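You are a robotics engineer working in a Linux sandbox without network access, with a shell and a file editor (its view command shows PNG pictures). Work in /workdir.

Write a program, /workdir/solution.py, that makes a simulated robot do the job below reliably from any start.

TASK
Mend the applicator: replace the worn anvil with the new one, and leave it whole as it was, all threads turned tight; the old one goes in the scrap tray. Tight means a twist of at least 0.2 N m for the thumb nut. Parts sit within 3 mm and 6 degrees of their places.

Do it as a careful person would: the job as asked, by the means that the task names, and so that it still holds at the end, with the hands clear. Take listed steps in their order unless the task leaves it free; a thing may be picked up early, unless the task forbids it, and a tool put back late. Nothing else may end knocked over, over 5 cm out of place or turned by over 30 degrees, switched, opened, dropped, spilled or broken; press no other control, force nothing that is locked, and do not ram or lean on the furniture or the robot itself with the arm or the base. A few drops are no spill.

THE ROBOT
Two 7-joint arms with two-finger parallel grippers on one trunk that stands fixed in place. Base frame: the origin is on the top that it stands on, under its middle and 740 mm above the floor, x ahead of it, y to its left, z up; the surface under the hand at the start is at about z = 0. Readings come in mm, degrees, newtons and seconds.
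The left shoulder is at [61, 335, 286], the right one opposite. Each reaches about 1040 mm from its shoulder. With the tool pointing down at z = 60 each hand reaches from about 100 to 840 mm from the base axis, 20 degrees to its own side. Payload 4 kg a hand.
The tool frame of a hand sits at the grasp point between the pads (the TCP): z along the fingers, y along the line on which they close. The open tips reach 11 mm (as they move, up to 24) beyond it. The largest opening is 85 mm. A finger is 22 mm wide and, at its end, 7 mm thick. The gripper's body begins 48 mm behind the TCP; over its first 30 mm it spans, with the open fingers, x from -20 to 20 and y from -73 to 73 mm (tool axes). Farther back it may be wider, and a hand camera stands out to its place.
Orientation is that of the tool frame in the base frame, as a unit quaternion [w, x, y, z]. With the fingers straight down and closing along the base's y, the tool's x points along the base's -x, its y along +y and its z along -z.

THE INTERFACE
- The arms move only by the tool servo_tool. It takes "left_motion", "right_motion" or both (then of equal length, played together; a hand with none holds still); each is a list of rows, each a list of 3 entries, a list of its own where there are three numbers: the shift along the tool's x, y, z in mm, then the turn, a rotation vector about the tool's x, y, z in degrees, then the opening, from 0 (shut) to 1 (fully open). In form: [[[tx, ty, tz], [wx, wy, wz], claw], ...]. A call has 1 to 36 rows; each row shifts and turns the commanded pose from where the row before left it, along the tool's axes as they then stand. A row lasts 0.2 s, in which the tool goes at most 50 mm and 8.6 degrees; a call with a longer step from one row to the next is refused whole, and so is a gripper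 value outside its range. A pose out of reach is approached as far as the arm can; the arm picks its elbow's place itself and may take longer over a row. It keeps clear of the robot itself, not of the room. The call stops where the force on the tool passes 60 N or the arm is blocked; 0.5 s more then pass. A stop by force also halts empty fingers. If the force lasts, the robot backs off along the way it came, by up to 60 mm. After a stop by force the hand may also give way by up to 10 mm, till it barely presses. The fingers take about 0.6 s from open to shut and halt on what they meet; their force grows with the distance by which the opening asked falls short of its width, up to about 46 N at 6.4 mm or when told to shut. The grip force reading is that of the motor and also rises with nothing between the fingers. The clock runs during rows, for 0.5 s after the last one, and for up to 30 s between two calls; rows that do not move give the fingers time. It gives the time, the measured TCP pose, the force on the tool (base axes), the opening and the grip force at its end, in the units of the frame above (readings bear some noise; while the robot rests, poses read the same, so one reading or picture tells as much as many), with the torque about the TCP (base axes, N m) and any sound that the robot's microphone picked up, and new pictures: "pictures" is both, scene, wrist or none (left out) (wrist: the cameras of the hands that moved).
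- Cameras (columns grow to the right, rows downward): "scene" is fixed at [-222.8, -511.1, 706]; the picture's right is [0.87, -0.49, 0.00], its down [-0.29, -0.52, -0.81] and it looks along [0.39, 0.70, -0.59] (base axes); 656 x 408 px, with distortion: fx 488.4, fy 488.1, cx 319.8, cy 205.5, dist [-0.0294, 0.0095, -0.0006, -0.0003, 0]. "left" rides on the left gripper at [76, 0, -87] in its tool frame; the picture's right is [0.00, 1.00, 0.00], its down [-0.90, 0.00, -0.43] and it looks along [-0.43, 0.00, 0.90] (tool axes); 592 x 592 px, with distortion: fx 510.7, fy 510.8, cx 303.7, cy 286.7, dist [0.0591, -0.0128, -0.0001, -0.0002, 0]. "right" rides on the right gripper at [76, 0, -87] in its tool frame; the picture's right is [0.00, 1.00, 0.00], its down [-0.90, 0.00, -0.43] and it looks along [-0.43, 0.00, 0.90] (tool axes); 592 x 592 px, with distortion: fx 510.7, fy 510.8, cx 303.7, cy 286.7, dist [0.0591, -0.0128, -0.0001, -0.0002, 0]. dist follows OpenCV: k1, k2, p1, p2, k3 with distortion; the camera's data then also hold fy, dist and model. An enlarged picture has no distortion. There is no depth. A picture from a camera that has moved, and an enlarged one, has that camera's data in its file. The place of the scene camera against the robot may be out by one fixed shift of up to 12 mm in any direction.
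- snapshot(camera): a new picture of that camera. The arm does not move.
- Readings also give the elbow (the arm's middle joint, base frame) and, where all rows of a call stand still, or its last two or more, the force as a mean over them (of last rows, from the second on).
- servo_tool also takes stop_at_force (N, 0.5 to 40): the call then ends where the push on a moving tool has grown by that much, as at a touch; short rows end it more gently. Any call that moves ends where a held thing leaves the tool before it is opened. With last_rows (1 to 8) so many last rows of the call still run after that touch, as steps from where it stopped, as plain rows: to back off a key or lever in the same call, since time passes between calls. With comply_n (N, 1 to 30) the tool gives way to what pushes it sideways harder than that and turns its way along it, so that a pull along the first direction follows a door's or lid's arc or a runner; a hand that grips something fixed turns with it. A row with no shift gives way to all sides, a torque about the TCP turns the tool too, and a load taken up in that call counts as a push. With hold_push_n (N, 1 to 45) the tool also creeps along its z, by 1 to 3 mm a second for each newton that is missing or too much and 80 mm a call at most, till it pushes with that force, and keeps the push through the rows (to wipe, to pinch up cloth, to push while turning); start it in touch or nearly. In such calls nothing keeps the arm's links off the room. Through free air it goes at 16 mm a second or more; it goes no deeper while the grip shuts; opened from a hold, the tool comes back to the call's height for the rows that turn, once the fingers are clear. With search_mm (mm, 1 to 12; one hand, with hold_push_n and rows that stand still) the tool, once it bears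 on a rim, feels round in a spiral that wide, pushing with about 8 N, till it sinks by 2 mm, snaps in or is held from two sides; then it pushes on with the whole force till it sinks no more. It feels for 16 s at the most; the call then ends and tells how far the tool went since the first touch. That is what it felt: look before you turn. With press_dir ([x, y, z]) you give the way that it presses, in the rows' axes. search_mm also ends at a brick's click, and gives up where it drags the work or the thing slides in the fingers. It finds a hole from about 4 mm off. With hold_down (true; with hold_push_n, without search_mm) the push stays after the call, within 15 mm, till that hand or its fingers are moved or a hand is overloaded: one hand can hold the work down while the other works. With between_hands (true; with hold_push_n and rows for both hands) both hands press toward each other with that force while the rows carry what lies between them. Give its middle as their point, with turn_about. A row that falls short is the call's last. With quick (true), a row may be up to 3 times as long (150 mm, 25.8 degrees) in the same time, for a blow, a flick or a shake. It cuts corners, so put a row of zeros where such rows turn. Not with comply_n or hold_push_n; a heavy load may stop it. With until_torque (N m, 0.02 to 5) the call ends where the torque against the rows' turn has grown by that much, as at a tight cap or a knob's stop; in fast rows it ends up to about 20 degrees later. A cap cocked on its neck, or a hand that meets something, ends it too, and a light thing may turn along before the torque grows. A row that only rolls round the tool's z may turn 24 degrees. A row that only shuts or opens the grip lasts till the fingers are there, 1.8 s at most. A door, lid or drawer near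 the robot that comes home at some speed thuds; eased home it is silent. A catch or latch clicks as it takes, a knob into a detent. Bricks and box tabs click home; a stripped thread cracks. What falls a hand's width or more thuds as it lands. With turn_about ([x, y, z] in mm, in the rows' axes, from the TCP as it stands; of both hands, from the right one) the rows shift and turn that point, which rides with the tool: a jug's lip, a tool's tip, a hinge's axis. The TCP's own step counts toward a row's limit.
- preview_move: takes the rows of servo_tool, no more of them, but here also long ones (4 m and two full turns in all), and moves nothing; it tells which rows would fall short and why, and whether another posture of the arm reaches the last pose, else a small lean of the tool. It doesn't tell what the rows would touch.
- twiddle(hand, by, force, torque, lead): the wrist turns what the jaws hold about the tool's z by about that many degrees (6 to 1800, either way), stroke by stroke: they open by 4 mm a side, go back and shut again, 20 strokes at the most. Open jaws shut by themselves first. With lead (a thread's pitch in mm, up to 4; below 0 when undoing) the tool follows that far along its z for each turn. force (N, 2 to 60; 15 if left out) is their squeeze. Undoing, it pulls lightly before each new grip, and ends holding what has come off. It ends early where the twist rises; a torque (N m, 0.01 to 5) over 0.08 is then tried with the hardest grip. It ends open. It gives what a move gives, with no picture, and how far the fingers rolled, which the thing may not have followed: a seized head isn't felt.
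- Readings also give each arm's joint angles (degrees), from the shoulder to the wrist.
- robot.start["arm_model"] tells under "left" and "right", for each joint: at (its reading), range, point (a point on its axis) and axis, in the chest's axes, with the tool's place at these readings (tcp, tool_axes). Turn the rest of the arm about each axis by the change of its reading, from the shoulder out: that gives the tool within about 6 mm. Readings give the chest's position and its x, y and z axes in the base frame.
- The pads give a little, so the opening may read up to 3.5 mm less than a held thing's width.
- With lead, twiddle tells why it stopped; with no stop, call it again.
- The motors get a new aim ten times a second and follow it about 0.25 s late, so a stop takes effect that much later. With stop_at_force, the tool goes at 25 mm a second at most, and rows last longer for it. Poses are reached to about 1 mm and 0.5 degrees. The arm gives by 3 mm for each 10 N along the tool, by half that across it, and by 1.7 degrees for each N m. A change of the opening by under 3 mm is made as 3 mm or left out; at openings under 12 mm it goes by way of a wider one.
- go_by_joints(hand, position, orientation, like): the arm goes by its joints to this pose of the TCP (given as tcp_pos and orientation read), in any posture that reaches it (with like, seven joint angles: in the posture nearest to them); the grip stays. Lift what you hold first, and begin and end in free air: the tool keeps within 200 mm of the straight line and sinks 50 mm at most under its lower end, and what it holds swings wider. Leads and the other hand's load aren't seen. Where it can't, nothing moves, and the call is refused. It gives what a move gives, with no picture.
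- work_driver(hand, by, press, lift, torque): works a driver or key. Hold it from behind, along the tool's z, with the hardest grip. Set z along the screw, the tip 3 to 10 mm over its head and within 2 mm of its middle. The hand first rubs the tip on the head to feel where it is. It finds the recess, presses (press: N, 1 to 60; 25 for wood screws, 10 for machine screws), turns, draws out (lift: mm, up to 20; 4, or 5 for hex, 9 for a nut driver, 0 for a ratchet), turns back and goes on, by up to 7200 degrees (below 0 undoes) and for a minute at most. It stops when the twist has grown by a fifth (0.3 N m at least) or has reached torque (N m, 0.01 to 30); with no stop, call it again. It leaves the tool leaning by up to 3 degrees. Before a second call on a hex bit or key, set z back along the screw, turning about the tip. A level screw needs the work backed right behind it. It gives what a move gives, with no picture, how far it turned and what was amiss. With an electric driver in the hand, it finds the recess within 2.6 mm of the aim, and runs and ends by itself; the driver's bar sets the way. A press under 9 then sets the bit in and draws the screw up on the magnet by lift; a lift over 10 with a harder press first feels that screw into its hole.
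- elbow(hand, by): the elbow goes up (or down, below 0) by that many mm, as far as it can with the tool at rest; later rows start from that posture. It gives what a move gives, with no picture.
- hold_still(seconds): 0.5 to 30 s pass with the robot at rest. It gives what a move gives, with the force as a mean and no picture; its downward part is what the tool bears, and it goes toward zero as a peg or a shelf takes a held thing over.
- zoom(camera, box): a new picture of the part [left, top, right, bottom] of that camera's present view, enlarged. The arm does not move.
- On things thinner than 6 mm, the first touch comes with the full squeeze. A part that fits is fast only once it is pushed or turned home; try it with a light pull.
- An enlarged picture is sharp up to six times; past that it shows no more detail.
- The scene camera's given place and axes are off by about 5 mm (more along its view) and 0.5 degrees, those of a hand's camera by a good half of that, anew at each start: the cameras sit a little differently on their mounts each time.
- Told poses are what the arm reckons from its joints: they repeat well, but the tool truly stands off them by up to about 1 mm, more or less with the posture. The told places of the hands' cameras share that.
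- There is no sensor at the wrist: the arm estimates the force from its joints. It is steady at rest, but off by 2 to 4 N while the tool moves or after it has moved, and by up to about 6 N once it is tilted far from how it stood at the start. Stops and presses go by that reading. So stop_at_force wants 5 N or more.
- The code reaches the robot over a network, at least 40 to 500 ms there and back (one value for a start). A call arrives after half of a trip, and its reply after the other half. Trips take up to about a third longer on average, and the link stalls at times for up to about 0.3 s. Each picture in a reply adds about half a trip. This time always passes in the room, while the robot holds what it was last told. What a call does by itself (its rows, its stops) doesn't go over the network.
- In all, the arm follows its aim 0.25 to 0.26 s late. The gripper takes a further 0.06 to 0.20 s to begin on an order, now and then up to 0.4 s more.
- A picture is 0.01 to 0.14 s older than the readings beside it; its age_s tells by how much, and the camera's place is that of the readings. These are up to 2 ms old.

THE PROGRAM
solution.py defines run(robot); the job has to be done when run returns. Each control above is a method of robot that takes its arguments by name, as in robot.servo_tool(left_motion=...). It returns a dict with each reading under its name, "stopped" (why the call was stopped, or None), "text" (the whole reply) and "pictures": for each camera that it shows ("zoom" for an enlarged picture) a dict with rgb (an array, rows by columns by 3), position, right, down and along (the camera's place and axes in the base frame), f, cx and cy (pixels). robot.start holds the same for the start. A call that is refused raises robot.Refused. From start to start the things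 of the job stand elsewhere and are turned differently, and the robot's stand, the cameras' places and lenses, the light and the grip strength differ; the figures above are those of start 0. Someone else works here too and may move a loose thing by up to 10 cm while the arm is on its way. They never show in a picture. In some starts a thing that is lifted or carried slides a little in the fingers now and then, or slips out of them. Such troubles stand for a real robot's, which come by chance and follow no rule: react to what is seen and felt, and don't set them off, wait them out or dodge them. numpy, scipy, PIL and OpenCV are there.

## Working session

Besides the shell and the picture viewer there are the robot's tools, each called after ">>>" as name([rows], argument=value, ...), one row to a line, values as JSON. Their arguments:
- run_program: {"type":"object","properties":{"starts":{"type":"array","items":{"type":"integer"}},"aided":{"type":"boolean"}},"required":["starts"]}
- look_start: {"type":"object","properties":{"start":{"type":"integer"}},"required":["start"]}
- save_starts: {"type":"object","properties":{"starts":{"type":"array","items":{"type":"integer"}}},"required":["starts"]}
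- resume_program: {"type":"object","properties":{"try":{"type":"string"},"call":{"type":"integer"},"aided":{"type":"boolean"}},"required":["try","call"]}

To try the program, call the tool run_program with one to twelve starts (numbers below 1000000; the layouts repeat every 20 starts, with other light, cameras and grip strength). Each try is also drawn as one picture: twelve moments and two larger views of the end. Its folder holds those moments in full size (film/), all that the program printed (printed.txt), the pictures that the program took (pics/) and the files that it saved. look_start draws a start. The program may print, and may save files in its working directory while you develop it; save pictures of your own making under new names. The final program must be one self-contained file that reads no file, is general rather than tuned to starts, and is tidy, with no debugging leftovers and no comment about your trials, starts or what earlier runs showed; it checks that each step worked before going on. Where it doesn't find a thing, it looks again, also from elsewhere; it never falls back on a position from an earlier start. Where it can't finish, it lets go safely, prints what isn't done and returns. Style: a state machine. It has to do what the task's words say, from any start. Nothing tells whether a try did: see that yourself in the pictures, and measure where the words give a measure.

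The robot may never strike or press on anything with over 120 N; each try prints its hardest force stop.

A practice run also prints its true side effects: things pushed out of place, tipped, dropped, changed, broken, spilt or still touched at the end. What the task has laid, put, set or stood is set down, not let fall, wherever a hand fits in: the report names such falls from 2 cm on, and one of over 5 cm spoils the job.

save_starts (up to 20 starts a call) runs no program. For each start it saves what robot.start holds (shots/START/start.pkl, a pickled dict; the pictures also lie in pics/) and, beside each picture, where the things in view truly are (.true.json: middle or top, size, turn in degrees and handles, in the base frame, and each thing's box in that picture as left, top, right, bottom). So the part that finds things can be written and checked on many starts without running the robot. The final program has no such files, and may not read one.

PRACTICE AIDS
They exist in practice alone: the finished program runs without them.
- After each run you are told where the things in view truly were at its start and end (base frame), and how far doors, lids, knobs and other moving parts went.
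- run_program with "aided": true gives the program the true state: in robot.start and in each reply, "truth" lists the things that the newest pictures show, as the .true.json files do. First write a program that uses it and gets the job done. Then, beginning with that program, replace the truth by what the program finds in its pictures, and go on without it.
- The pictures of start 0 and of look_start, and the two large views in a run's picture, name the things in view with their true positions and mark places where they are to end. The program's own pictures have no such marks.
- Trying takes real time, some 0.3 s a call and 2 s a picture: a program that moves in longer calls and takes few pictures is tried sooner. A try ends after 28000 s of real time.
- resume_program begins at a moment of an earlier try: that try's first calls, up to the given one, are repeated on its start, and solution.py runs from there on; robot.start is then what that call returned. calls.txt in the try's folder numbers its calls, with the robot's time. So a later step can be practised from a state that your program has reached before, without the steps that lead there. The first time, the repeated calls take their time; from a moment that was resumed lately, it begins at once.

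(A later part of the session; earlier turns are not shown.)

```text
SKIP a0 right hand would fall short: row 5, 6, 7 (row 5: the arm would meet the other arm; short by 8.0 mm and 2.0 degrees; no clear posture reaches the last pose from here)
go [ 44.1 212.4 204.2] yaw 124.6 z [-0.26  0.01] F [0.1, 0.7, 0.0] T [-0.34, 0.23, -0.03] w 84.8 0.2 j [ 107   38   29   75  -18   72 -133] stop None t 32.3
go [ 44.  212.1 204.2] yaw 124.8 z [-0.36  0.06] F [-0.4, 0.7, 0.3] T [-0.34, 0.2, -0.02] w 84.8 0.1 j [ 107   38   29   76  -19   71 -133] stop None t 33.0
SKIP a2 right hand would fall short: row 1, 2, 3, 4, 5, 6, 7, 8, 9, 10, 11, 12, 13, 14 (row 1: the arm would meet the other arm; short by 3.0 mm and 4.0 degrees; no clear posture reaches the last pose from here)

start 26: the program ran to its end; ended at 47 s after 41 calls; force stops 0; side effects: none; picture: runs/009_start26/film.png
truly, at the start (base frame, mm): new anvil middle [107.0, 6.0, 22.0], turned 17.0 degrees; anvil keeper middle [118.0, 150.0, 45.0], turned -90.0 degrees; terminal guide middle [118.0, 150.0, 54.0], turned -90.0 degrees; applicator ram middle [147.0, 150.0, 92.0], turned -90.0 degrees; thumb nut middle [118.0, 204.0, 68.0], turned -90.0 degrees; thumb nut middle [118.0, 96.0, 68.0], turned -90.0 degrees; worn anvil middle [118.0, 150.0, 50.0], turned -90.0 degrees; scrap tray top [120.0, -170.0, 6.0], turned -90.0 degrees; leaflet middle [444.0, 212.0, 133.0], turned -99.0 degrees; applicator frame middle [140.0, 150.0, 53.0], turned -90.0 degrees; scrap tray middle [120.0, -170.0, 20.0], turned -90.0 degrees
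truly, at the end (base frame, mm): new anvil middle [107.0, 6.0, 22.0], turned 17.0 degrees; anvil keeper middle [118.0, 150.0, 45.0], turned -90.0 degrees; terminal guide middle [118.0, 150.0, 54.0], turned -90.0 degrees; applicator ram middle [147.0, 150.0, 92.0], turned -90.0 degrees; thumb nut middle [118.0, 204.0, 68.0], turned -90.0 degrees; thumb nut middle [118.0, 96.0, 68.0], turned -90.0 degrees; worn anvil middle [118.0, 150.0, 50.0], turned -90.0 degrees; scrap tray top [120.0, -170.0, 6.0], turned -90.0 degrees; applicator frame middle [140.0, 150.0, 53.0], turned -90.0 degrees; scrap tray middle [120.0, -170.0, 20.0], turned -90.0 degrees; leaflet middle [444.0, 212.0, 133.0], turned -99.0 degrees
6] yaw -174.8 z [ 0.01 -0.23] F [1.0, -2.8, 2.3] T [0.3, 0.28, -0.03] w 85.2 0.1 j [ 88  30  27  62 -13  91 -60] stop None t 12.2
go [188.8 150.3 229.2] yaw -179.8 z [ 0.   -0.34] F [1.4, -1.2, -0.5] T [0.28, 0.24, -0.16] w 85.2 0.1 j [ 92  31  28  83 -14  70 -62] stop None t 14.5
go [189.  150.1 229.3] yaw -179.8 z [ 0.   -0.34] F [1.4, -1.1, -0.5] T [0.29, 0.24, -0.16] w 85.2 0.1 j [ 92  31  28  83 -14  70 -62] stop None t 15.4
go [148.5 198.6 228.5] yaw -99.7 z [ 0.05 -0.41] F [1.8, -1.5, 0.9] T [0.32, 0.34, -0.12] w 85.2 0.1 j [85 34  8 73 -4 73  3] stop None t 18.7
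go [148.5 198.1 229.3] yaw -99.8 z [-0.03 -0.32] F [1.1, -0.4, 0.9] T [0.17, 0.28, -0.15] w 85.2 0.0 j [85 34  8 73 -4 73  3] stop None t 19.6
go [ 91.4 141.2 229.3] yaw 10.0 z [0.34 0.03] F [1.1, 0.1, 0.9] T [0.0, 0.27, -0.22] w 85.2 0.1 j [ 73  28 -20  87  10  67  95] stop None t 23.8
go [ 91.3 141.5 229.2] yaw 9.9 z [0.23 0.02] F [1.0, 0.2, 0.9] T [-0.01, 0.27, -0.22] w 85.2 0.0 j [ 73  28 -20  87  10  67  95] stop None t 24.7
go [200.1  60.5 299.7] yaw -119.9 z [-0.27  0.24] F [-0.9, -2.0, 0.1] T [0.27, 0.03, -0.27] w 26.0 0.0 j [77 15  9 90 -3 75 -7] stop None t 29.2
go [199.9  60.4 299. ] yaw -119.7 z [-0.21  0.14] F [-0.5, -2.3, 0.9] T [0.33, 0.08, -0.25] w 26.0 0.0 j [77 15  9 90 -3 75 -7] stop None t 30.1
go [199.9  60.4 299.1] yaw -119.7 z [-0.21  0.14] F [-0.5, -2.2, 0.9] T [0.33, 0.07, -0.25] w 0.0 39.2 j [77 15  9 90 -3 75 -7] stop None t 31.8
go [199.9  60.4 299.1] yaw -119.7 z [-0.21  0.14] F [-0.6, -2.2, 0.9] T [0.33, 0.07, -0.25] w 85.2 0.0 j [77 15  9 90 -3 75 -7] stop None t 33.9
go [160.7  10.8 204.7] yaw -175.1 z [0. 0.] F [0.2, -2.4, 2.8] T [0.39, 0.2, -0.17] w 85.2 0.0 j [ 86  13  15 112  -4  55 -64] stop None t 36.3
go [160.6  10.5 204.8] yaw -175.1 z [ 0.   -0.11] F [0.7, -2.0, 2.0] T [0.34, 0.28, -0.16] w 85.2 0.1 j [ 86  14  15 112  -4  55 -64] stop None t 37.3
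go [137.5 -37.4 204.9] yaw 124.8 z [ 0. -0.] F [1.0, -0.2, -0.1] T [0.0, 0.17, -0.23] w 85.2 0.1 j [  94    7   21  120   -3   53 -126] stop None t 40.2
go [137.6 -37.2 204.8] yaw 125.0 z [-0.05 -0.1 ] F [1.0, -0.1, -0.1] T [0.0, 0.17, -0.22] w 85.2 0.1 j [  94    7   21  120   -3   53 -126] stop None t 41.1
go [138.2  49.9 204.8] yaw -124.7 z [-0.1  -0.31] F [0.7, -1.1, -0.1] T [0.13, 0.06, -0.13] w 85.2 0.0 j [ 84  17   7 106  -2  57 -20] stop None t 45.2
go [138.   49.8 204.8] yaw -124.9 z [ 0.   -0.26] F [0.7, -1.2, -0.1] T [0.15, 0.06, -0.14] w 85.2 0.0 j [ 84  17   7 106  -2  57 -21] stop None t 46.1

start 27: the program ran to its end; ended at 34 s after 38 calls; force stops 0; side effects: none; picture: runs/009_start27/film.png
truly, at the start (base frame, mm): new anvil middle [114.0, -35.0, 22.0], turned -109.0 degrees; anvil keeper middle [68.0, 150.0, 45.0], turned -90.0 degrees; terminal guide middle [68.0, 150.0, 54.0], turned -90.0 degrees; applicator ram middle [97.0, 150.0, 92.0], turned -90.0 degrees; thumb nut middle [68.0, 204.0, 68.0], turned -90.0 degrees; thumb nut middle [68.0, 96.0, 68.0], turned -90.0 degrees; worn anvil middle [68.0, 150.0, 50.0], turned -90.0 degrees; scrap tray top [70.0, -170.0, 6.0], turned -90.0 degrees; leaflet middle [332.0, 264.0, 133.0], turned -76.0 degrees; applicator frame middle [90.0, 150.0, 53.0], turned -90.0 degrees
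truly, at the end (base frame, mm): new anvil middle [114.0, -35.0, 22.0], turned -109.0 degrees; anvil keeper middle [68.0, 150.0, 45.0], turned -90.0 degrees; terminal guide middle [68.0, 150.0, 54.0], turned -90.0 degrees; applicator ram middle [97.0, 150.0, 92.0], turned -90.0 degrees; thumb nut middle [68.0, 204.0, 68.0], turned -90.0 degrees; thumb nut middle [68.0, 96.0, 68.0], turned -90.0 degrees; worn anvil middle [68.0, 150.0, 50.0], turned -90.0 degrees; scrap tray top [70.0, -170.0, 6.0], turned -90.0 degrees; applicator frame middle [90.0, 150.0, 53.0], turned -90.0 degrees; scrap tray middle [70.0, -170.0, 20.0], turned -90.0 degrees; leaflet middle [332.0, 264.0, 133.0], turned -76.0 degrees
.1 j [ 87  30  24  62 -12  90 -61] stop None t 9.9
go [200.1 170.1 339.5] yaw -175.1 z [-0.    0.11] F [-2.5, -0.6, 0.5] T [-0.11, -0.61, -0.14] w 85.3 0.0 j [ 87  30  24  62 -12  90 -61] stop None t 10.7
go [139.1 149.6 230. ] yaw 179.8 z [ 0. -0.] F [-1.0, -2.3, 1.6] T [0.24, 0.08, 0.01] w 85.3 0.2 j [ 95  28  23  85 -12  69 -71] stop None t 12.1
go [139.2 149.7 230.1] yaw 179.9 z [-0.11  0.  ] F [-0.8, -1.8, 1.3] T [0.15, 0.11, 0.01] w 85.3 0.1 j [ 95  28  23  85 -12  69 -70] stop None t 12.9
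go [ 99.  198.5 229. ] yaw -100.1 z [ 0.07 -0.09] F [-0.3, -2.5, 0.1] T [0.36, 0.02, -0.18] w 85.3 0.1 j [88 33  3 75 -2 72 -4] stop None t 15.6
go [ 98.7 198.3 229.2] yaw -100.3 z [ 0.16 -0.01] F [-0.3, -3.0, -0.1] T [0.42, 0.03, -0.18] w 85.3 0.1 j [88 33  3 75 -2 72 -5] stop None t 16.4
SKIP c2 right hand would fall short: row 1, 2, 3, 4, 5, 6, 7, 8, 9, 10, 11, 12, 13, 14 (row 1: the arm would meet the other arm; short by 5.0 mm and 7.0 degrees; another posture of the arm reaches the last pose)
go [199.8  60.3 300.4] yaw -119.7 z [-0.06  0.1 ] F [0.2, -2.0, 1.2] T [0.19, 0.02, -0.24] w 26.5 0.0 j [77 15  9 90 -2 75 -7] stop None t 18.9
go [199.8  60.3 300.4] yaw -120.3 z [-0.06  0.1 ] F [0.0, -1.3, 1.2] T [0.09, 0.02, -0.2] w 26.5 0.0 j [77 15  9 90 -2 75 -8] stop None t 19.8
go [199.8  60.3 300.4] yaw -120.3 z [-0.06  0.1 ] F [0.0, -1.6, 1.3] T [0.13, 0.03, -0.2] w 0.0 31.2 j [77 15  9 90 -2 75 -8] stop None t 20.9
go [199.8  60.3 300.4] yaw -120.3 z [-0.06  0.1 ] F [0.0, -1.4, 1.2] T [0.1, 0.02, -0.2] w 84.8 0.0 j [77 15  9 90 -2 75 -8] stop None t 22.3
go [166.8 -29.7 205.9] yaw -175.1 z [0.1  0.23] F [-1.8, -2.2, 0.0] T [0.18, -0.11, -0.01] w 84.8 0.0 j [ 85   9  17 118  -3  54 -61] stop None t 24.5
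go [167.  -29.6 205.8] yaw -175.0 z [0.11 0.12] F [-1.8, -2.1, 0.1] T [0.17, -0.11, -0.01] w 84.8 0.1 j [ 85   9  17 118  -3  54 -61] stop None t 25.3
go [144.  -77.3 205.5] yaw 125.1 z [0.05 0.1 ] F [-2.3, -0.2, 0.3] T [-0.27, -0.28, -0.02] w 84.8 0.0 j [  90    2   19  126   -1   52 -125] stop None t 27.7
go [144.6 -78.6 205.4] yaw 125.1 z [0.05 0.1 ] F [-2.8, -0.9, 1.6] T [-0.09, -0.33, -0.12] w 84.8 0.1 j [  90    2   19  126   -1   52 -125] stop None t 29.2
go [144.5   9.2 205.7] yaw -125.0 z [ 0.   -0.26] F [-3.1, -0.8, 0.2] T [-0.21, -0.48, -0.3] w 84.8 0.1 j [ 82  13   8 112  -2  55 -19] stop None t 32.8
go [144.4   8.9 205.9] yaw -125.2 z [ 0.05 -0.1 ] F [-3.0, -0.7, 0.2] T [-0.2, -0.43, -0.29] w 84.8 0.2 j [ 82  13   8 113  -2  55 -19] stop None t 33.5

start 28: the program ran to its end; ended at 36 s after 38 calls; force stops 0; side effects: none; picture: runs/009_start28/film.png
truly, at the start (base frame, mm): new anvil middle [88.0, 181.0, 22.0], turned -76.0 degrees; anvil keeper middle [168.0, 200.0, 45.0], turned -90.0 degrees; terminal guide middle [168.0, 200.0, 54.0], turned -90.0 degrees; applicator ram middle [197.0, 200.0, 92.0], turned -90.0 degrees; thumb nut middle [168.0, 254.0, 68.0], turned -90.0 degrees; thumb nut middle [168.0, 146.0, 68.0], turned -90.0 degrees; worn anvil middle [168.0, 200.0, 50.0], turned -90.0 degrees; leaflet middle [413.0, 109.0, 133.0], turned -94.0 degrees; applicator frame middle [190.0, 200.0, 53.0], turned -90.0 degrees; scrap tray middle [170.0, -120.0, 20.0], turned -90.0 degrees
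truly, at the end (base frame, mm): new anvil middle [88.0, 181.0, 22.0], turned -76.0 degrees; anvil keeper middle [168.0, 200.0, 45.0], turned -90.0 degrees; terminal guide middle [168.0, 200.0, 54.0], turned -90.0 degrees; applicator ram middle [197.0, 200.0, 92.0], turned -90.0 degrees; thumb nut middle [168.0, 254.0, 68.0], turned -90.0 degrees; thumb nut middle [168.0, 146.0, 68.0], turned -90.0 degrees; worn anvil middle [168.0, 200.0, 50.0], turned -90.0 degrees; applicator frame middle [190.0, 200.0, 53.0], turned -90.0 degrees; leaflet middle [413.0, 109.0, 133.0], turned -94.0 degrees; scrap tray middle [170.0, -120.0, 20.0], turned -90.0 degrees
0 j [ 87  30  24  62 -12  90 -61] stop None t 11.7
go [200.  170.4 339.6] yaw -174.8 z [0. 0.] F [-1.9, 2.1, -0.3] T [-0.32, 0.16, -0.05] w 85.3 0.0 j [ 87  30  24  62 -12  90 -61] stop None t 12.4
go [239.8 200.3 229.2] yaw -180.0 z [ 0.   -0.11] F [0.3, -1.5, 0.8] T [0.55, 0.28, 0.06] w 85.3 0.0 j [ 84  39  25  68 -16  77 -60] stop None t 13.9
go [239.3 200.  229.3] yaw -179.9 z [0. 0.] F [0.4, -1.3, 0.0] T [0.52, 0.32, 0.03] w 85.3 0.1 j [ 84  38  25  68 -16  77 -60] stop None t 14.7
go [198.6 248.1 229.6] yaw -99.9 z [-0.01 -0.16] F [0.1, 0.8, 1.1] T [0.05, 0.22, 0.17] w 85.3 0.1 j [79 43  5 58 -3 80  6] stop None t 17.6
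go [198.3 248.4 229.3] yaw -100.0 z [0. 0.] F [0.0, 0.8, 0.9] T [0.1, 0.22, 0.15] w 85.3 0.1 j [79 43  5 58 -3 80  6] stop None t 18.3
go [142.  192.1 229.8] yaw 9.9 z [0.11 0.01] F [1.4, -0.5, -1.3] T [0.17, 0.47, -0.08] w 85.3 0.1 j [ 70  35 -20  75  12  73 100] stop None t 22.0
go [141.8 192.  229.4] yaw 9.8 z [ 0.12 -0.1 ] F [1.3, -0.4, -1.6] T [0.15, 0.46, -0.1] w 85.3 0.0 j [ 70  35 -20  75  12  73 100] stop None t 22.8
go [199.6  60.1 299.1] yaw -119.9 z [ 0.16 -0.04] F [-0.5, -0.4, -0.1] T [0.12, 0.15, 0.14] w 26.0 0.1 j [75 15  6 90 -2 75 -8] stop None t 26.9
go [199.7  60.1 299.3] yaw -120.0 z [0.04 0.16] F [-1.0, 0.3, -0.5] T [0.04, 0.06, 0.16] w 26.0 0.0 j [75 15  6 90 -2 75 -8] stop None t 27.6
go [199.7  60.2 299.3] yaw -120.0 z [0.04 0.16] F [-1.0, 0.1, -0.6] T [0.07, 0.07, 0.16] w 0.0 31.1 j [75 15  6 90 -2 75 -8] stop None t 28.9
go [199.7  60.1 299.2] yaw -120.0 z [0.04 0.16] F [-0.7, 0.3, -0.6] T [0.04, 0.12, 0.15] w 85.3 0.1 j [75 15  6 90 -2 75 -8] stop None t 30.4
go [141.8 185.9 203.7] yaw -175.0 z [ 0.01 -0.23] F [-1.0, -0.3, 1.4] T [0.12, 0.14, -0.16] w 85.3 0.1 j [ 91  34  17  80 -10  68 -68] stop None t 32.4
go [141.5 185.8 204.4] yaw -175.0 z [0. 0.] F [-1.4, -0.9, 0.8] T [0.17, 0.14, -0.19] w 85.3 0.0 j [ 91  34  16  80 -10  68 -68] stop None t 33.2
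go [118.6 137.7 204.8] yaw 124.5 z [0.05 0.1 ] F [-1.2, 1.1, -0.4] T [-0.08, 0.11, -0.07] w 85.3 0.0 j [ 104   29   33   91  -17   64 -123] stop None t 35.5
go [119.1 137.9 204.7] yaw 124.7 z [ 0. -0.] F [-0.6, 1.3, -0.7] T [-0.13, 0.17, -0.07] w 85.3 0.0 j [ 104   29   33   91  -17   64 -123] stop None t 36.3
SKIP a2 right hand would fall short: row 12, 13, 14 (row 12: the arm would meet the other arm; short by 5.0 mm and 6.0 degrees; no clear posture reaches the last pose from here; it does with the tool turned by [15.0, 3.0, 0.0] degrees about the base axes)

start 29: the program ran to its end; ended at 47 s after 41 calls; force stops 0; side effects: none; picture: runs/009_start29/film.png
truly, at the start (base frame, mm): new anvil middle [62.0, 157.0, 22.0], turned -43.0 degrees; anvil keeper middle [168.0, 200.0, 45.0], turned -90.0 degrees; terminal guide middle [168.0, 200.0, 54.0], turned -90.0 degrees; applicator ram middle [197.0, 200.0, 92.0], turned -90.0 degrees; thumb nut middle [168.0, 254.0, 68.0], turned -90.0 degrees; thumb nut middle [168.0, 146.0, 68.0], turned -90.0 degrees; worn anvil middle [168.0, 200.0, 50.0], turned -90.0 degrees; scrap tray top [170.0, -120.0, 6.0], turned -90.0 degrees; leaflet middle [494.0, 332.0, 133.0], turned -98.0 degrees
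truly, at the end (base frame, mm): new anvil middle [62.0, 157.0, 22.0], turned -43.0 degrees; anvil keeper middle [168.0, 200.0, 45.0], turned -90.0 degrees; terminal guide middle [168.0, 200.0, 54.0], turned -90.0 degrees; applicator ram middle [197.0, 200.0, 92.0], turned -90.0 degrees; thumb nut middle [168.0, 254.0, 68.0], turned -90.0 degrees; thumb nut middle [168.0, 146.0, 68.0], turned -90.0 degrees; worn anvil middle [168.0, 200.0, 50.0], turned -90.0 degrees; scrap tray top [170.0, -120.0, 6.0], turned -90.0 degrees; applicator frame middle [190.0, 200.0, 53.0], turned -90.0 degrees; leaflet middle [494.0, 332.0, 133.0], turned -98.0 degrees; scrap tray middle [170.0, -120.0, 20.0], turned -90.0 degrees
w -175.0 z [ 0.01 -0.11] F [1.0, -0.3, -0.8] T [0.03, -0.07, -0.01] w 85.1 0.0 j [ 86  30  22  62 -11  90 -62] stop None t 12.6
go [240.5 199.6 230.2] yaw -180.0 z [0.11 0.  ] F [0.6, -0.4, 0.9] T [0.09, -0.04, 0.06] w 85.1 0.5 j [ 82  38  21  68 -13  76 -62] stop None t 14.8
go [239.8 199.8 230.1] yaw -179.9 z [0.23 0.11] F [0.9, -0.7, 0.4] T [0.11, -0.05, 0.06] w 85.1 0.1 j [ 82  38  21  68 -13  76 -62] stop None t 15.9
go [198.5 248.9 229.3] yaw -100.1 z [ 0.32 -0.03] F [0.3, 0.9, -2.1] T [-0.03, 0.04, -0.07] w 85.1 0.1 j [78 43  3 58 -2 80  4] stop None t 19.3
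go [198.7 248.9 230.1] yaw -100.2 z [ 0.32 -0.03] F [0.4, 0.4, -1.7] T [0.03, 0.05, -0.09] w 85.1 0.0 j [78 43  3 58 -2 80  4] stop None t 20.2
go [141.6 191.8 230. ] yaw 10.1 z [-0.03  0.34] F [2.2, 0.0, -0.3] T [0.04, 0.2, 0.09] w 85.1 0.1 j [ 67  35 -24  75  14  72  98] stop None t 24.2
go [141.7 192.  229.5] yaw 10.0 z [-0.03  0.34] F [1.9, -0.1, -0.1] T [0.03, 0.16, 0.08] w 85.1 0.0 j [ 67  35 -24  75  14  72  98] stop None t 25.2
go [200.4  60.5 299.4] yaw -120.2 z [-0.07  0.35] F [1.5, 1.7, -1.2] T [-0.24, -0.02, 0.03] w 26.4 0.0 j [72 15  3 90 -1 74 -9] stop None t 29.6
go [200.4  60.4 299.3] yaw -120.0 z [-0.02  0.26] F [1.5, 1.5, -1.2] T [-0.21, -0.04, 0.03] w 26.4 0.1 j [72 15  3 90 -1 74 -9] stop None t 30.5
go [200.4  60.5 299.3] yaw -120.0 z [-0.02  0.26] F [1.5, 1.5, -1.2] T [-0.21, -0.03, 0.03] w 0.0 38.2 j [72 15  3 90 -1 74 -9] stop None t 32.2
go [200.4  60.5 299.3] yaw -120.0 z [-0.02  0.26] F [1.5, 1.5, -1.2] T [-0.21, -0.03, 0.03] w 84.7 0.0 j [72 15  3 90 -1 74 -9] stop None t 34.1
go [114.8 162.  204.3] yaw -175.1 z [0.23 0.01] F [0.2, 1.8, 0.1] T [-0.32, -0.01, 0.05] w 84.7 0.0 j [ 92  30  13  86  -7  65 -73] stop None t 36.6
go [115.6 162.3 204.8] yaw -175.1 z [0.1  0.23] F [0.8, -0.7, 0.2] T [0.07, 0.02, 0.05] w 84.7 0.0 j [ 92  30  13  86  -7  64 -72] stop None t 37.5
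go [ 93.  113.3 205. ] yaw 124.8 z [0.05 0.1 ] F [1.4, -0.1, -0.1] T [-0.08, 0.11, 0.01] w 84.7 0.1 j [ 104   25   26   96  -12   61 -129] stop None t 40.3
go [ 92.6 113.6 205.1] yaw 124.9 z [ 0.1  -0.05] F [1.4, 0.9, -0.4] T [-0.23, 0.08, 0.01] w 84.7 0.0 j [ 104   25   26   96  -12   62 -129] stop None t 41.2
go [ 92.9 201.5 204.7] yaw -124.8 z [-0.1  -0.05] F [2.0, -1.0, -0.9] T [0.1, 0.19, 0.09] w 84.7 0.0 j [ 87  35   1  77   0  68 -31] stop None t 45.4
go [ 92.8 201.6 205.2] yaw -124.9 z [-0.05  0.1 ] F [2.0, -1.2, -1.1] T [0.14, 0.2, 0.1] w 84.7 0.1 j [ 87  35   1  77   0  68 -31] stop None t 46.3

start 30: the program ran to its end; ended at 45 s after 41 calls; force stops 0; side effects: none; picture: runs/009_start30/film.png
truly, at the start (base frame, mm): new anvil middle [10.0, 93.0, 22.0], turned -41.0 degrees; anvil keeper middle [118.0, 150.0, 45.0], turned -90.0 degrees; terminal guide middle [118.0, 150.0, 54.0], turned -90.0 degrees; applicator ram middle [147.0, 150.0, 92.0], turned -90.0 degrees; thumb nut middle [118.0, 96.0, 68.0], turned -90.0 degrees; worn anvil middle [118.0, 150.0, 50.0], turned -90.0 degrees; scrap tray top [120.0, -170.0, 6.0], turned -90.0 degrees; leaflet middle [341.0, 279.0, 133.0], turned -93.0 degrees; applicator frame middle [140.0, 150.0, 53.0], turned -90.0 degrees; scrap tray middle [120.0, -170.0, 20.0], turned -90.0 degrees
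truly, at the end (base frame, mm): new anvil middle [10.0, 93.0, 22.0], turned -41.0 degrees; anvil keeper middle [118.0, 150.0, 45.0], turned -90.0 degrees; terminal guide middle [118.0, 150.0, 54.0], turned -90.0 degrees; applicator ram middle [147.0, 150.0, 92.0], turned -90.0 degrees; thumb nut middle [118.0, 204.0, 68.0], turned -90.0 degrees; thumb nut middle [118.0, 96.0, 68.0], turned -90.0 degrees; worn anvil middle [118.0, 150.0, 50.0], turned -90.0 degrees; scrap tray top [120.0, -170.0, 6.0], turned -90.0 degrees; applicator frame middle [140.0, 150.0, 53.0], turned -90.0 degrees; leaflet middle [341.0, 279.0, 133.0], turned -93.0 degrees; scrap tray middle [120.0, -170.0, 20.0], turned -90.0 degrees
] F [-1.5, -0.5, -0.7] T [0.05, -0.19, 0.04] w 85.1 0.0 j [ 87  30  25  62 -12  91 -61] stop None t 11.8
go [189.  150.8 229.5] yaw -180.0 z [ 0.11 -0.23] F [-1.6, -0.3, 0.3] T [0.17, -0.23, -0.02] w 85.1 0.1 j [ 91  30  26  83 -13  70 -64] stop None t 14.0
go [189.2 150.7 229.9] yaw -180.0 z [ 0.   -0.34] F [-1.2, 0.2, -0.2] T [0.12, -0.2, -0.01] w 85.1 0.0 j [ 91  30  26  82 -13  70 -64] stop None t 14.9
go [148.4 199.1 229.9] yaw -100.1 z [ 0.15 -0.18] F [-0.7, -0.3, -1.3] T [0.1, -0.13, -0.18] w 85.1 0.1 j [84 34  6 73 -3 73  2] stop None t 18.1
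go [148.4 199.1 230.1] yaw -100.3 z [ 0.16 -0.01] F [-0.7, -0.2, -1.3] T [0.09, -0.12, -0.18] w 85.1 0.0 j [84 34  6 73 -4 73  2] stop None t 19.0
go [ 91.6 142.1 230.4] yaw 10.2 z [0. 0.] F [-1.0, 0.1, -0.3] T [0.01, -0.07, -0.06] w 85.1 0.1 j [ 72  28 -22  87  11  68  94] stop None t 23.0
go [ 91.3 142.2 229.7] yaw 10.0 z [ 0.01 -0.11] F [-0.3, 0.6, -0.4] T [-0.09, 0.0, -0.06] w 85.1 0.1 j [ 72  28 -22  87  11  68  94] stop None t 23.9
go [200.   60.9 300.2] yaw -120.3 z [0.04 0.16] F [-0.3, 0.3, -0.5] T [-0.03, 0.01, -0.01] w 26.0 0.1 j [74 15  5 90 -1 75 -9] stop None t 28.3
go [199.9  61.1 299.8] yaw -120.1 z [0.1  0.06] F [-0.3, 0.2, -0.6] T [-0.01, 0.02, -0.01] w 26.0 0.0 j [74 15  5 90 -1 75 -9] stop None t 29.2
go [199.9  61.1 299.8] yaw -120.1 z [0.1  0.06] F [-0.4, 0.3, -0.6] T [-0.04, -0.01, -0.03] w 0.0 33.8 j [74 15  5 90 -1 75 -9] stop None t 30.8
go [199.9  61.1 299.8] yaw -120.1 z [0.1  0.06] F [-0.4, 0.4, -0.7] T [-0.04, -0.02, -0.01] w 85.1 0.1 j [74 15  5 90 -1 75 -9] stop None t 32.6
go [ 63.2  98.8 204.8] yaw -175.3 z [ 0.01 -0.23] F [-0.7, -0.2, -0.2] T [0.03, 0.02, -0.06] w 85.1 0.1 j [ 98  22  11  99  -5  60 -80] stop None t 34.9
go [ 63.4  98.6 205.1] yaw -175.1 z [-0.11 -0.12] F [-0.3, -0.2, -0.6] T [0.03, 0.08, -0.06] w 85.1 0.1 j [ 98  22  11  99  -5  60 -80] stop None t 35.8
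go [ 41.2  52.  204.8] yaw 127.3 z [0.05 0.1 ] F [-1.4, 0.8, -0.9] T [-0.14, -0.27, -0.03] w 85.1 0.2 j [ 112   17   25  108   -8   57 -136] stop None t 38.6
go [ 41.4  52.3 204.5] yaw 127.5 z [0.05 0.1 ] F [-1.2, 0.6, -1.0] T [-0.12, -0.24, -0.03] w 85.1 0.0 j [ 112   17   25  108   -8   57 -136] stop None t 39.5
go [ 39.1 139.9 205.2] yaw -122.6 z [-0.26 -0.01] F [-0.9, 0.4, 0.6] T [-0.01, -0.22, 0.02] w 85.1 0.0 j [ 92  27  -1  90   0  62 -35] stop None t 43.5
go [ 39.  139.6 205.4] yaw -122.8 z [-0.26 -0.01] F [-0.6, 0.4, 0.5] T [0.0, -0.17, 0.01] w 85.1 0.0 j [ 92  27  -1  91   0  62 -35] stop None t 44.4

start 31: the program ran to its end; ended at 40 s after 41 calls; force stops 0; side effects: none; picture: runs/009_start31/film.png
truly, at the start (base frame, mm): new anvil middle [73.0, 79.0, 22.0], turned -69.0 degrees; anvil keeper middle [168.0, 150.0, 45.0], turned -90.0 degrees; terminal guide middle [168.0, 150.0, 54.0], turned -90.0 degrees; applicator ram middle [197.0, 150.0, 92.0], turned -90.0 degrees; thumb nut middle [168.0, 204.0, 68.0], turned -90.0 degrees; thumb nut middle [168.0, 96.0, 68.0], turned -90.0 degrees; worn anvil middle [168.0, 150.0, 50.0], turned -90.0 degrees; scrap tray top [170.0, -170.0, 6.0], turned -90.0 degrees; leaflet middle [393.0, 187.0, 133.0], turned -93.0 degrees; applicator frame middle [190.0, 150.0, 53.0], turned -90.0 degrees
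truly, at the end (base frame, mm): new anvil middle [73.0, 79.0, 22.0], turned -69.0 degrees; anvil keeper middle [168.0, 150.0, 45.0], turned -90.0 degrees; terminal guide middle [168.0, 150.0, 54.0], turned -90.0 degrees; applicator ram middle [197.0, 150.0, 92.0], turned -90.0 degrees; thumb nut middle [168.0, 204.0, 68.0], turned -90.0 degrees; thumb nut middle [168.0, 96.0, 68.0], turned -90.0 degrees; worn anvil middle [168.0, 150.0, 50.0], turned -90.0 degrees; scrap tray top [170.0, -170.0, 6.0], turned -90.0 degrees; applicator frame middle [190.0, 150.0, 53.0], turned -90.0 degrees; leaflet middle [393.0, 187.0, 133.0], turned -93.0 degrees; scrap tray middle [170.0, -170.0, 20.0], turned -90.0 degrees
 yaw -174.8 z [ 0.01 -0.23] F [0.1, -0.1, 0.7] T [0.02, -0.01, 0.04] w 85.2 0.1 j [ 87  30  25  62 -12  90 -60] stop None t 11.3
go [240.2 149.7 229. ] yaw -180.0 z [ 0.11 -0.23] F [0.6, -0.5, -1.0] T [0.08, 0.13, 0.02] w 85.2 0.0 j [ 84  32  25  80 -13  71 -58] stop None t 13.0
go [240.  149.9 229.5] yaw -179.9 z [ 0.23 -0.23] F [0.7, -0.5, -1.1] T [0.09, 0.13, 0.02] w 85.2 0.1 j [ 84  32  25  80 -13  71 -58] stop None t 13.8
go [198.6 198.3 229.3] yaw -99.7 z [ 0.15 -0.18] F [0.0, -1.0, -0.4] T [0.23, -0.07, 0.14] w 85.2 0.1 j [78 36  5 71 -2 74  7] stop None t 16.6
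go [198.6 198.1 229.3] yaw -100.0 z [ 0.16 -0.01] F [0.1, -1.1, -0.3] T [0.23, -0.07, 0.13] w 85.2 0.0 j [78 36  5 71 -3 74  7] stop None t 17.3
go [142.1 141.5 229.5] yaw 10.1 z [0.22 0.13] F [-0.1, 0.4, -0.2] T [0.03, 0.09, 0.12] w 85.2 0.1 j [ 66  28 -22  86  11  68 100] stop None t 20.9
go [141.8 141.9 229.5] yaw 9.9 z [0.22 0.13] F [0.2, -0.3, 0.6] T [0.14, 0.13, 0.11] w 85.2 0.0 j [ 66  29 -22  86  11  68 100] stop None t 21.7
go [200.2  60.4 299.5] yaw -120.1 z [-0.02  0.26] F [0.5, 1.1, -1.2] T [-0.13, 0.16, -0.03] w 26.9 0.0 j [73 15  4 90 -1 74 -9] stop None t 25.9
go [200.4  60.4 299.5] yaw -120.0 z [-0.02  0.26] F [0.4, 1.2, -1.2] T [-0.14, 0.14, -0.03] w 26.9 0.0 j [73 15  4 90 -1 75 -9] stop None t 26.6
go [200.4  60.4 299.4] yaw -119.9 z [-0.02  0.26] F [0.5, 1.2, -1.1] T [-0.14, 0.15, -0.02] w 0.0 40.1 j [73 15  4 90 -1 75 -9] stop None t 28.0
go [200.4  60.4 299.4] yaw -119.9 z [-0.02  0.26] F [0.5, 1.2, -1.1] T [-0.14, 0.17, -0.03] w 84.7 0.0 j [73 15  4 90 -1 75 -9] stop None t 29.7
go [126.1  83.8 204.5] yaw -175.2 z [ 0.13 -0.45] F [0.0, 0.4, 0.1] T [0.0, 0.1, 0.13] w 84.7 0.0 j [ 90  21  13 100  -5  59 -71] stop None t 31.8
go [126.3  83.8 204.8] yaw -175.0 z [ 0.02 -0.34] F [-0.4, 0.3, 1.1] T [0.02, 0.04, 0.12] w 84.7 0.1 j [ 90  21  13 100  -5  59 -71] stop None t 32.5
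go [104.   35.1 204.8] yaw 124.8 z [0.   0.26] F [-0.3, -0.6, 0.0] T [0.09, 0.09, -0.05] w 84.7 0.0 j [ 104   15   26  110   -8   56 -129] stop None t 35.0
go [104.   35.6 204.7] yaw 125.0 z [0.05 0.1 ] F [0.9, -0.1, 0.6] T [0.03, 0.2, -0.06] w 84.7 0.0 j [ 104   16   26  110   -8   56 -129] stop None t 35.7
go [104.5 123.2 204.6] yaw -124.7 z [-0.05  0.1 ] F [1.5, 0.1, -0.2] T [0.08, 0.0, -0.16] w 84.7 0.0 j [ 85  25   1  94  -1  61 -28] stop None t 39.4
go [104.2 122.8 204.8] yaw -124.9 z [-0.21  0.15] F [1.3, 0.0, 0.0] T [0.09, -0.02, -0.13] w 84.7 0.0 j [ 85  25   1  94  -1  61 -28] stop None t 40.1
```

```bash
cd /workdir; ls runs
```

```text
002_start0
003_start0
004_start0
005_start0
006_start0
006_start7
007_start0
008_start0
009_start20
009_start21
009_start22
009_start23
009_start24
009_start25
009_start26
009_start27
009_start28
009_start29
009_start30
009_start31
```

```bash
cd /workdir; ls; cat dev/base.py; cat dev/mont.py; ls runs; ls runs/009_start20 | head -80
```

```text
dev
pics
runs
shots
solution.py
start0
import numpy as np, cv2, pickle, time
from scipy.spatial.transform import Rotation as Rot
np.set_printoptions(suppress=True, precision=2, linewidth=200)
def qR(q):
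    return Rot.from_quat([q[1], q[2], q[3], q[0]]).as_matrix()
def Rq(R):
    x, y, z, w = Rot.from_matrix(R).as_quat()
    return [float(w), float(x), float(y), float(z)]
def Rz(a): return Rot.from_euler('z', a, degrees=True).as_matrix()
DOWN = np.diag([-1., 1, -1])
def down(yaw=0, lean=0):
    return Rz(yaw) @ DOWN @ Rot.from_euler('y', lean, degrees=True).as_matrix()

class Bot:
    def __init__(s, robot):
        s.r = robot; s.last = robot.start; s.n = 0
        s.claw = {h: min(1, s.last[h + '_gripper_width'] / 85) for h in ('left', 'right')}
        s.cmd = {h: s.pose(h) for h in s.claw}
    def pose(s, h='right'):
        return np.array(s.last[h + '_tcp_pos']), qR(s.last[h + '_orientation'])
    def rows(s, h, p1, R1, claw=None, step=45, turn=8):
        p0, R0 = s.cmd[h]
        claw = s.claw[h] if claw is None else claw
        rv = Rot.from_matrix(R0.T @ R1).as_rotvec()
        n = max(1, int(np.ceil(max(np.linalg.norm(p1 - p0) / step, np.degrees(np.linalg.norm(rv)) / turn))))
        out = []; R = R0
        for i in range(n):
            out.append([list(map(float, R.T @ (p1 - p0) / n)), list(map(float, np.degrees(rv) / n)), float(claw)])
            R = R @ Rot.from_rotvec(rv / n).as_matrix()
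        return out
    def show(s, tag, h='right'):
        q, Q = s.pose(h); L = s.last
        print(tag, q, 'yaw %.1f' % np.degrees(np.arctan2(-Q[1,0], -Q[0,0])), 'z', np.degrees(Q[:2,2]), 'F', L[h + '_wrist_force'], 'T', L[h + '_wrist_torque'], 'w', L[h + '_gripper_width'], L[h + '_finger_force'], 'j', np.round(L[h + '_joint angles']).astype(int), 'stop', L['stopped'], 't', L['time'])
        extra = [l for l in L['text'].split('\n') if not l.startswith(('stopped in', 'left_', 'right_', 'time', 'chest', 'right joints', 'left joints'))]
        if extra: print('   TEXT', extra)
    def go(s, p=None, R=None, claw=None, h='right', step=45, turn=8, **kw):
        p0, R0 = s.cmd[h]
        p = p0 if p is None else np.array(p, float); R = R0 if R is None else R
        rows = s.rows(h, p, R, claw, step, turn)
        if claw is not None: s.claw[h] = claw
        for i in range(0, len(rows), 36):
            s.last = s.r.servo_tool(**{h + '_motion': rows[i:i + 36]}, **kw)
            if s.last['stopped']: break
        q, Q = s.pose(h)
        s.cmd[h] = (p, R)
        if s.last['stopped'] or np.linalg.norm(q - p) > 4: s.cmd[h] = (q, Q)
        s.show('go', h)
        if s.last['stopped'] and 'stop_at_force' not in kw or np.linalg.norm(q - p) > 8 and not s.last['stopped']: raise RuntimeError('stop')
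        return s.last
    def by(s, d, h='right', **kw): return s.go(s.cmd[h][0] + np.array(d, float), h=h, **kw)
    def grip(s, w, h='right'): return s.go(claw=w / 85, h=h)
    def call(s, name, h='right', **kw):
        s.last = getattr(s.r, name)(**kw); s.cmd[h] = s.pose(h); s.show(f'{name} {kw}', h); return s.last
    def truth(s, *names):
        r = s.r.snapshot(camera='right')
        for t in r.get('truth', []):
            if t['name'] in names: print('   TRUE', t['name'], t['centre'], t['yaw'], t['tilt'], t['foot_top_z'])
    def snap(s, name, cam='right'):
        r = s.r.snapshot(camera=cam); s.save(name, r); return r
    def zoom(s, name, box, cam='right'):
        r = s.r.zoom(camera=cam, box=[int(v) for v in box]); s.save(name, r); return r
    def zoomat(s, name, P, half, cam='right'):
        p, R = s.pose(cam); c = R.T @ (np.array(P, float) - p) - [76, 0, -87]
        z = c @ [-0.4314, 0, 0.9022]; u = 303.7 + 510.7 * c[1] / z; v = 286.7 + 510.7 * (c @ [-0.9022, 0, -0.4314]) / z
        k = min(295, max(50, 510 * half / z)); u = np.clip(u, k, 591 - k); v = np.clip(v, k, 591 - k)
        return s.zoom(name, [u - k, v - k, u + k, v + k], cam)
    def save(s, name, r):
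        pickle.dump({**dict(r), 'last': {k: v for k, v in s.last.items() if k != 'pictures'}}, open(name + '.pkl', 'wb'))
        for c, p in r['pictures'].items():
            cv2.imwrite(f'{name}_{c}.png', p['rgb'][..., ::-1])
    def look_pose(s, target, dist, yaw, lean):
        R = down(yaw, lean)
        along = R @ np.array([-0.4314, 0, 0.9022])
        return np.array(target) - dist * along - R @ np.array([76, 0, -87.]), R
    def view(s, name, T, dist, yaw, lean, half):
        p, R = s.look_pose(T, dist, yaw, lean)
        t = s.r.preview_move(right_motion=s.rows('right', p, R)[:36])['text']
        if 'every' not in t: print('SKIP', name, t); return
        s.go(p, R); s.go(); s.zoomat(name, T, half)
import sys
from PIL import Image, ImageDraw
# usage: mont.py out cols [r] files
out=sys.argv[1]; cols=int(sys.argv[2]); fs=sys.argv[3:]
rot=False; sz=None
while fs and fs[0].startswith('-'):
    if fs[0]=='-r': rot=True
    else: sz=int(fs[0][1:])
    fs=fs[1:]
ims=[Image.open(f).convert('RGB') for f in fs]
if rot: ims=[i.rotate(180) for i in ims]
if sz: ims=[i.resize((sz,int(i.height*sz/i.width)),Image.LANCZOS) for i in ims]
w=max(i.width for i in ims); h=max(i.height for i in ims)
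W=Image.new('RGB',(w*cols,h*((len(ims)+cols-1)//cols)))
for k,i in enumerate(ims):
    ImageDraw.Draw(i).text((3,3),'/'.join(fs[k].split('/')[-2:]),fill=(255,255,0)); W.paste(i,(w*(k%cols),h*(k//cols)))
W.save(out)
002_start0
003_start0
004_start0
005_start0
006_start0
006_start7
007_start0
008_start0
009_start20
009_start21
009_start22
009_start23
009_start24
009_start25
009_start26
009_start27
009_start28
009_start29
009_start30
009_start31
a0.pkl
a0_zoom.png
a1.pkl
a1_zoom.png
a2.pkl
a2_zoom.png
anvil_far.pkl
anvil_far_zoom.png
c0.pkl
c0_zoom.png
c1.pkl
c1_zoom.png
c2.pkl
c2_zoom.png
calls.txt
f0.pkl
f0_zoom.png
f26.pkl
f26_zoom.png
film
film.png
pics
printed.txt
sA.pkl
sA_right.png
sB.pkl
sB_right.png
sC.pkl
sC_right.png
solution.py
```

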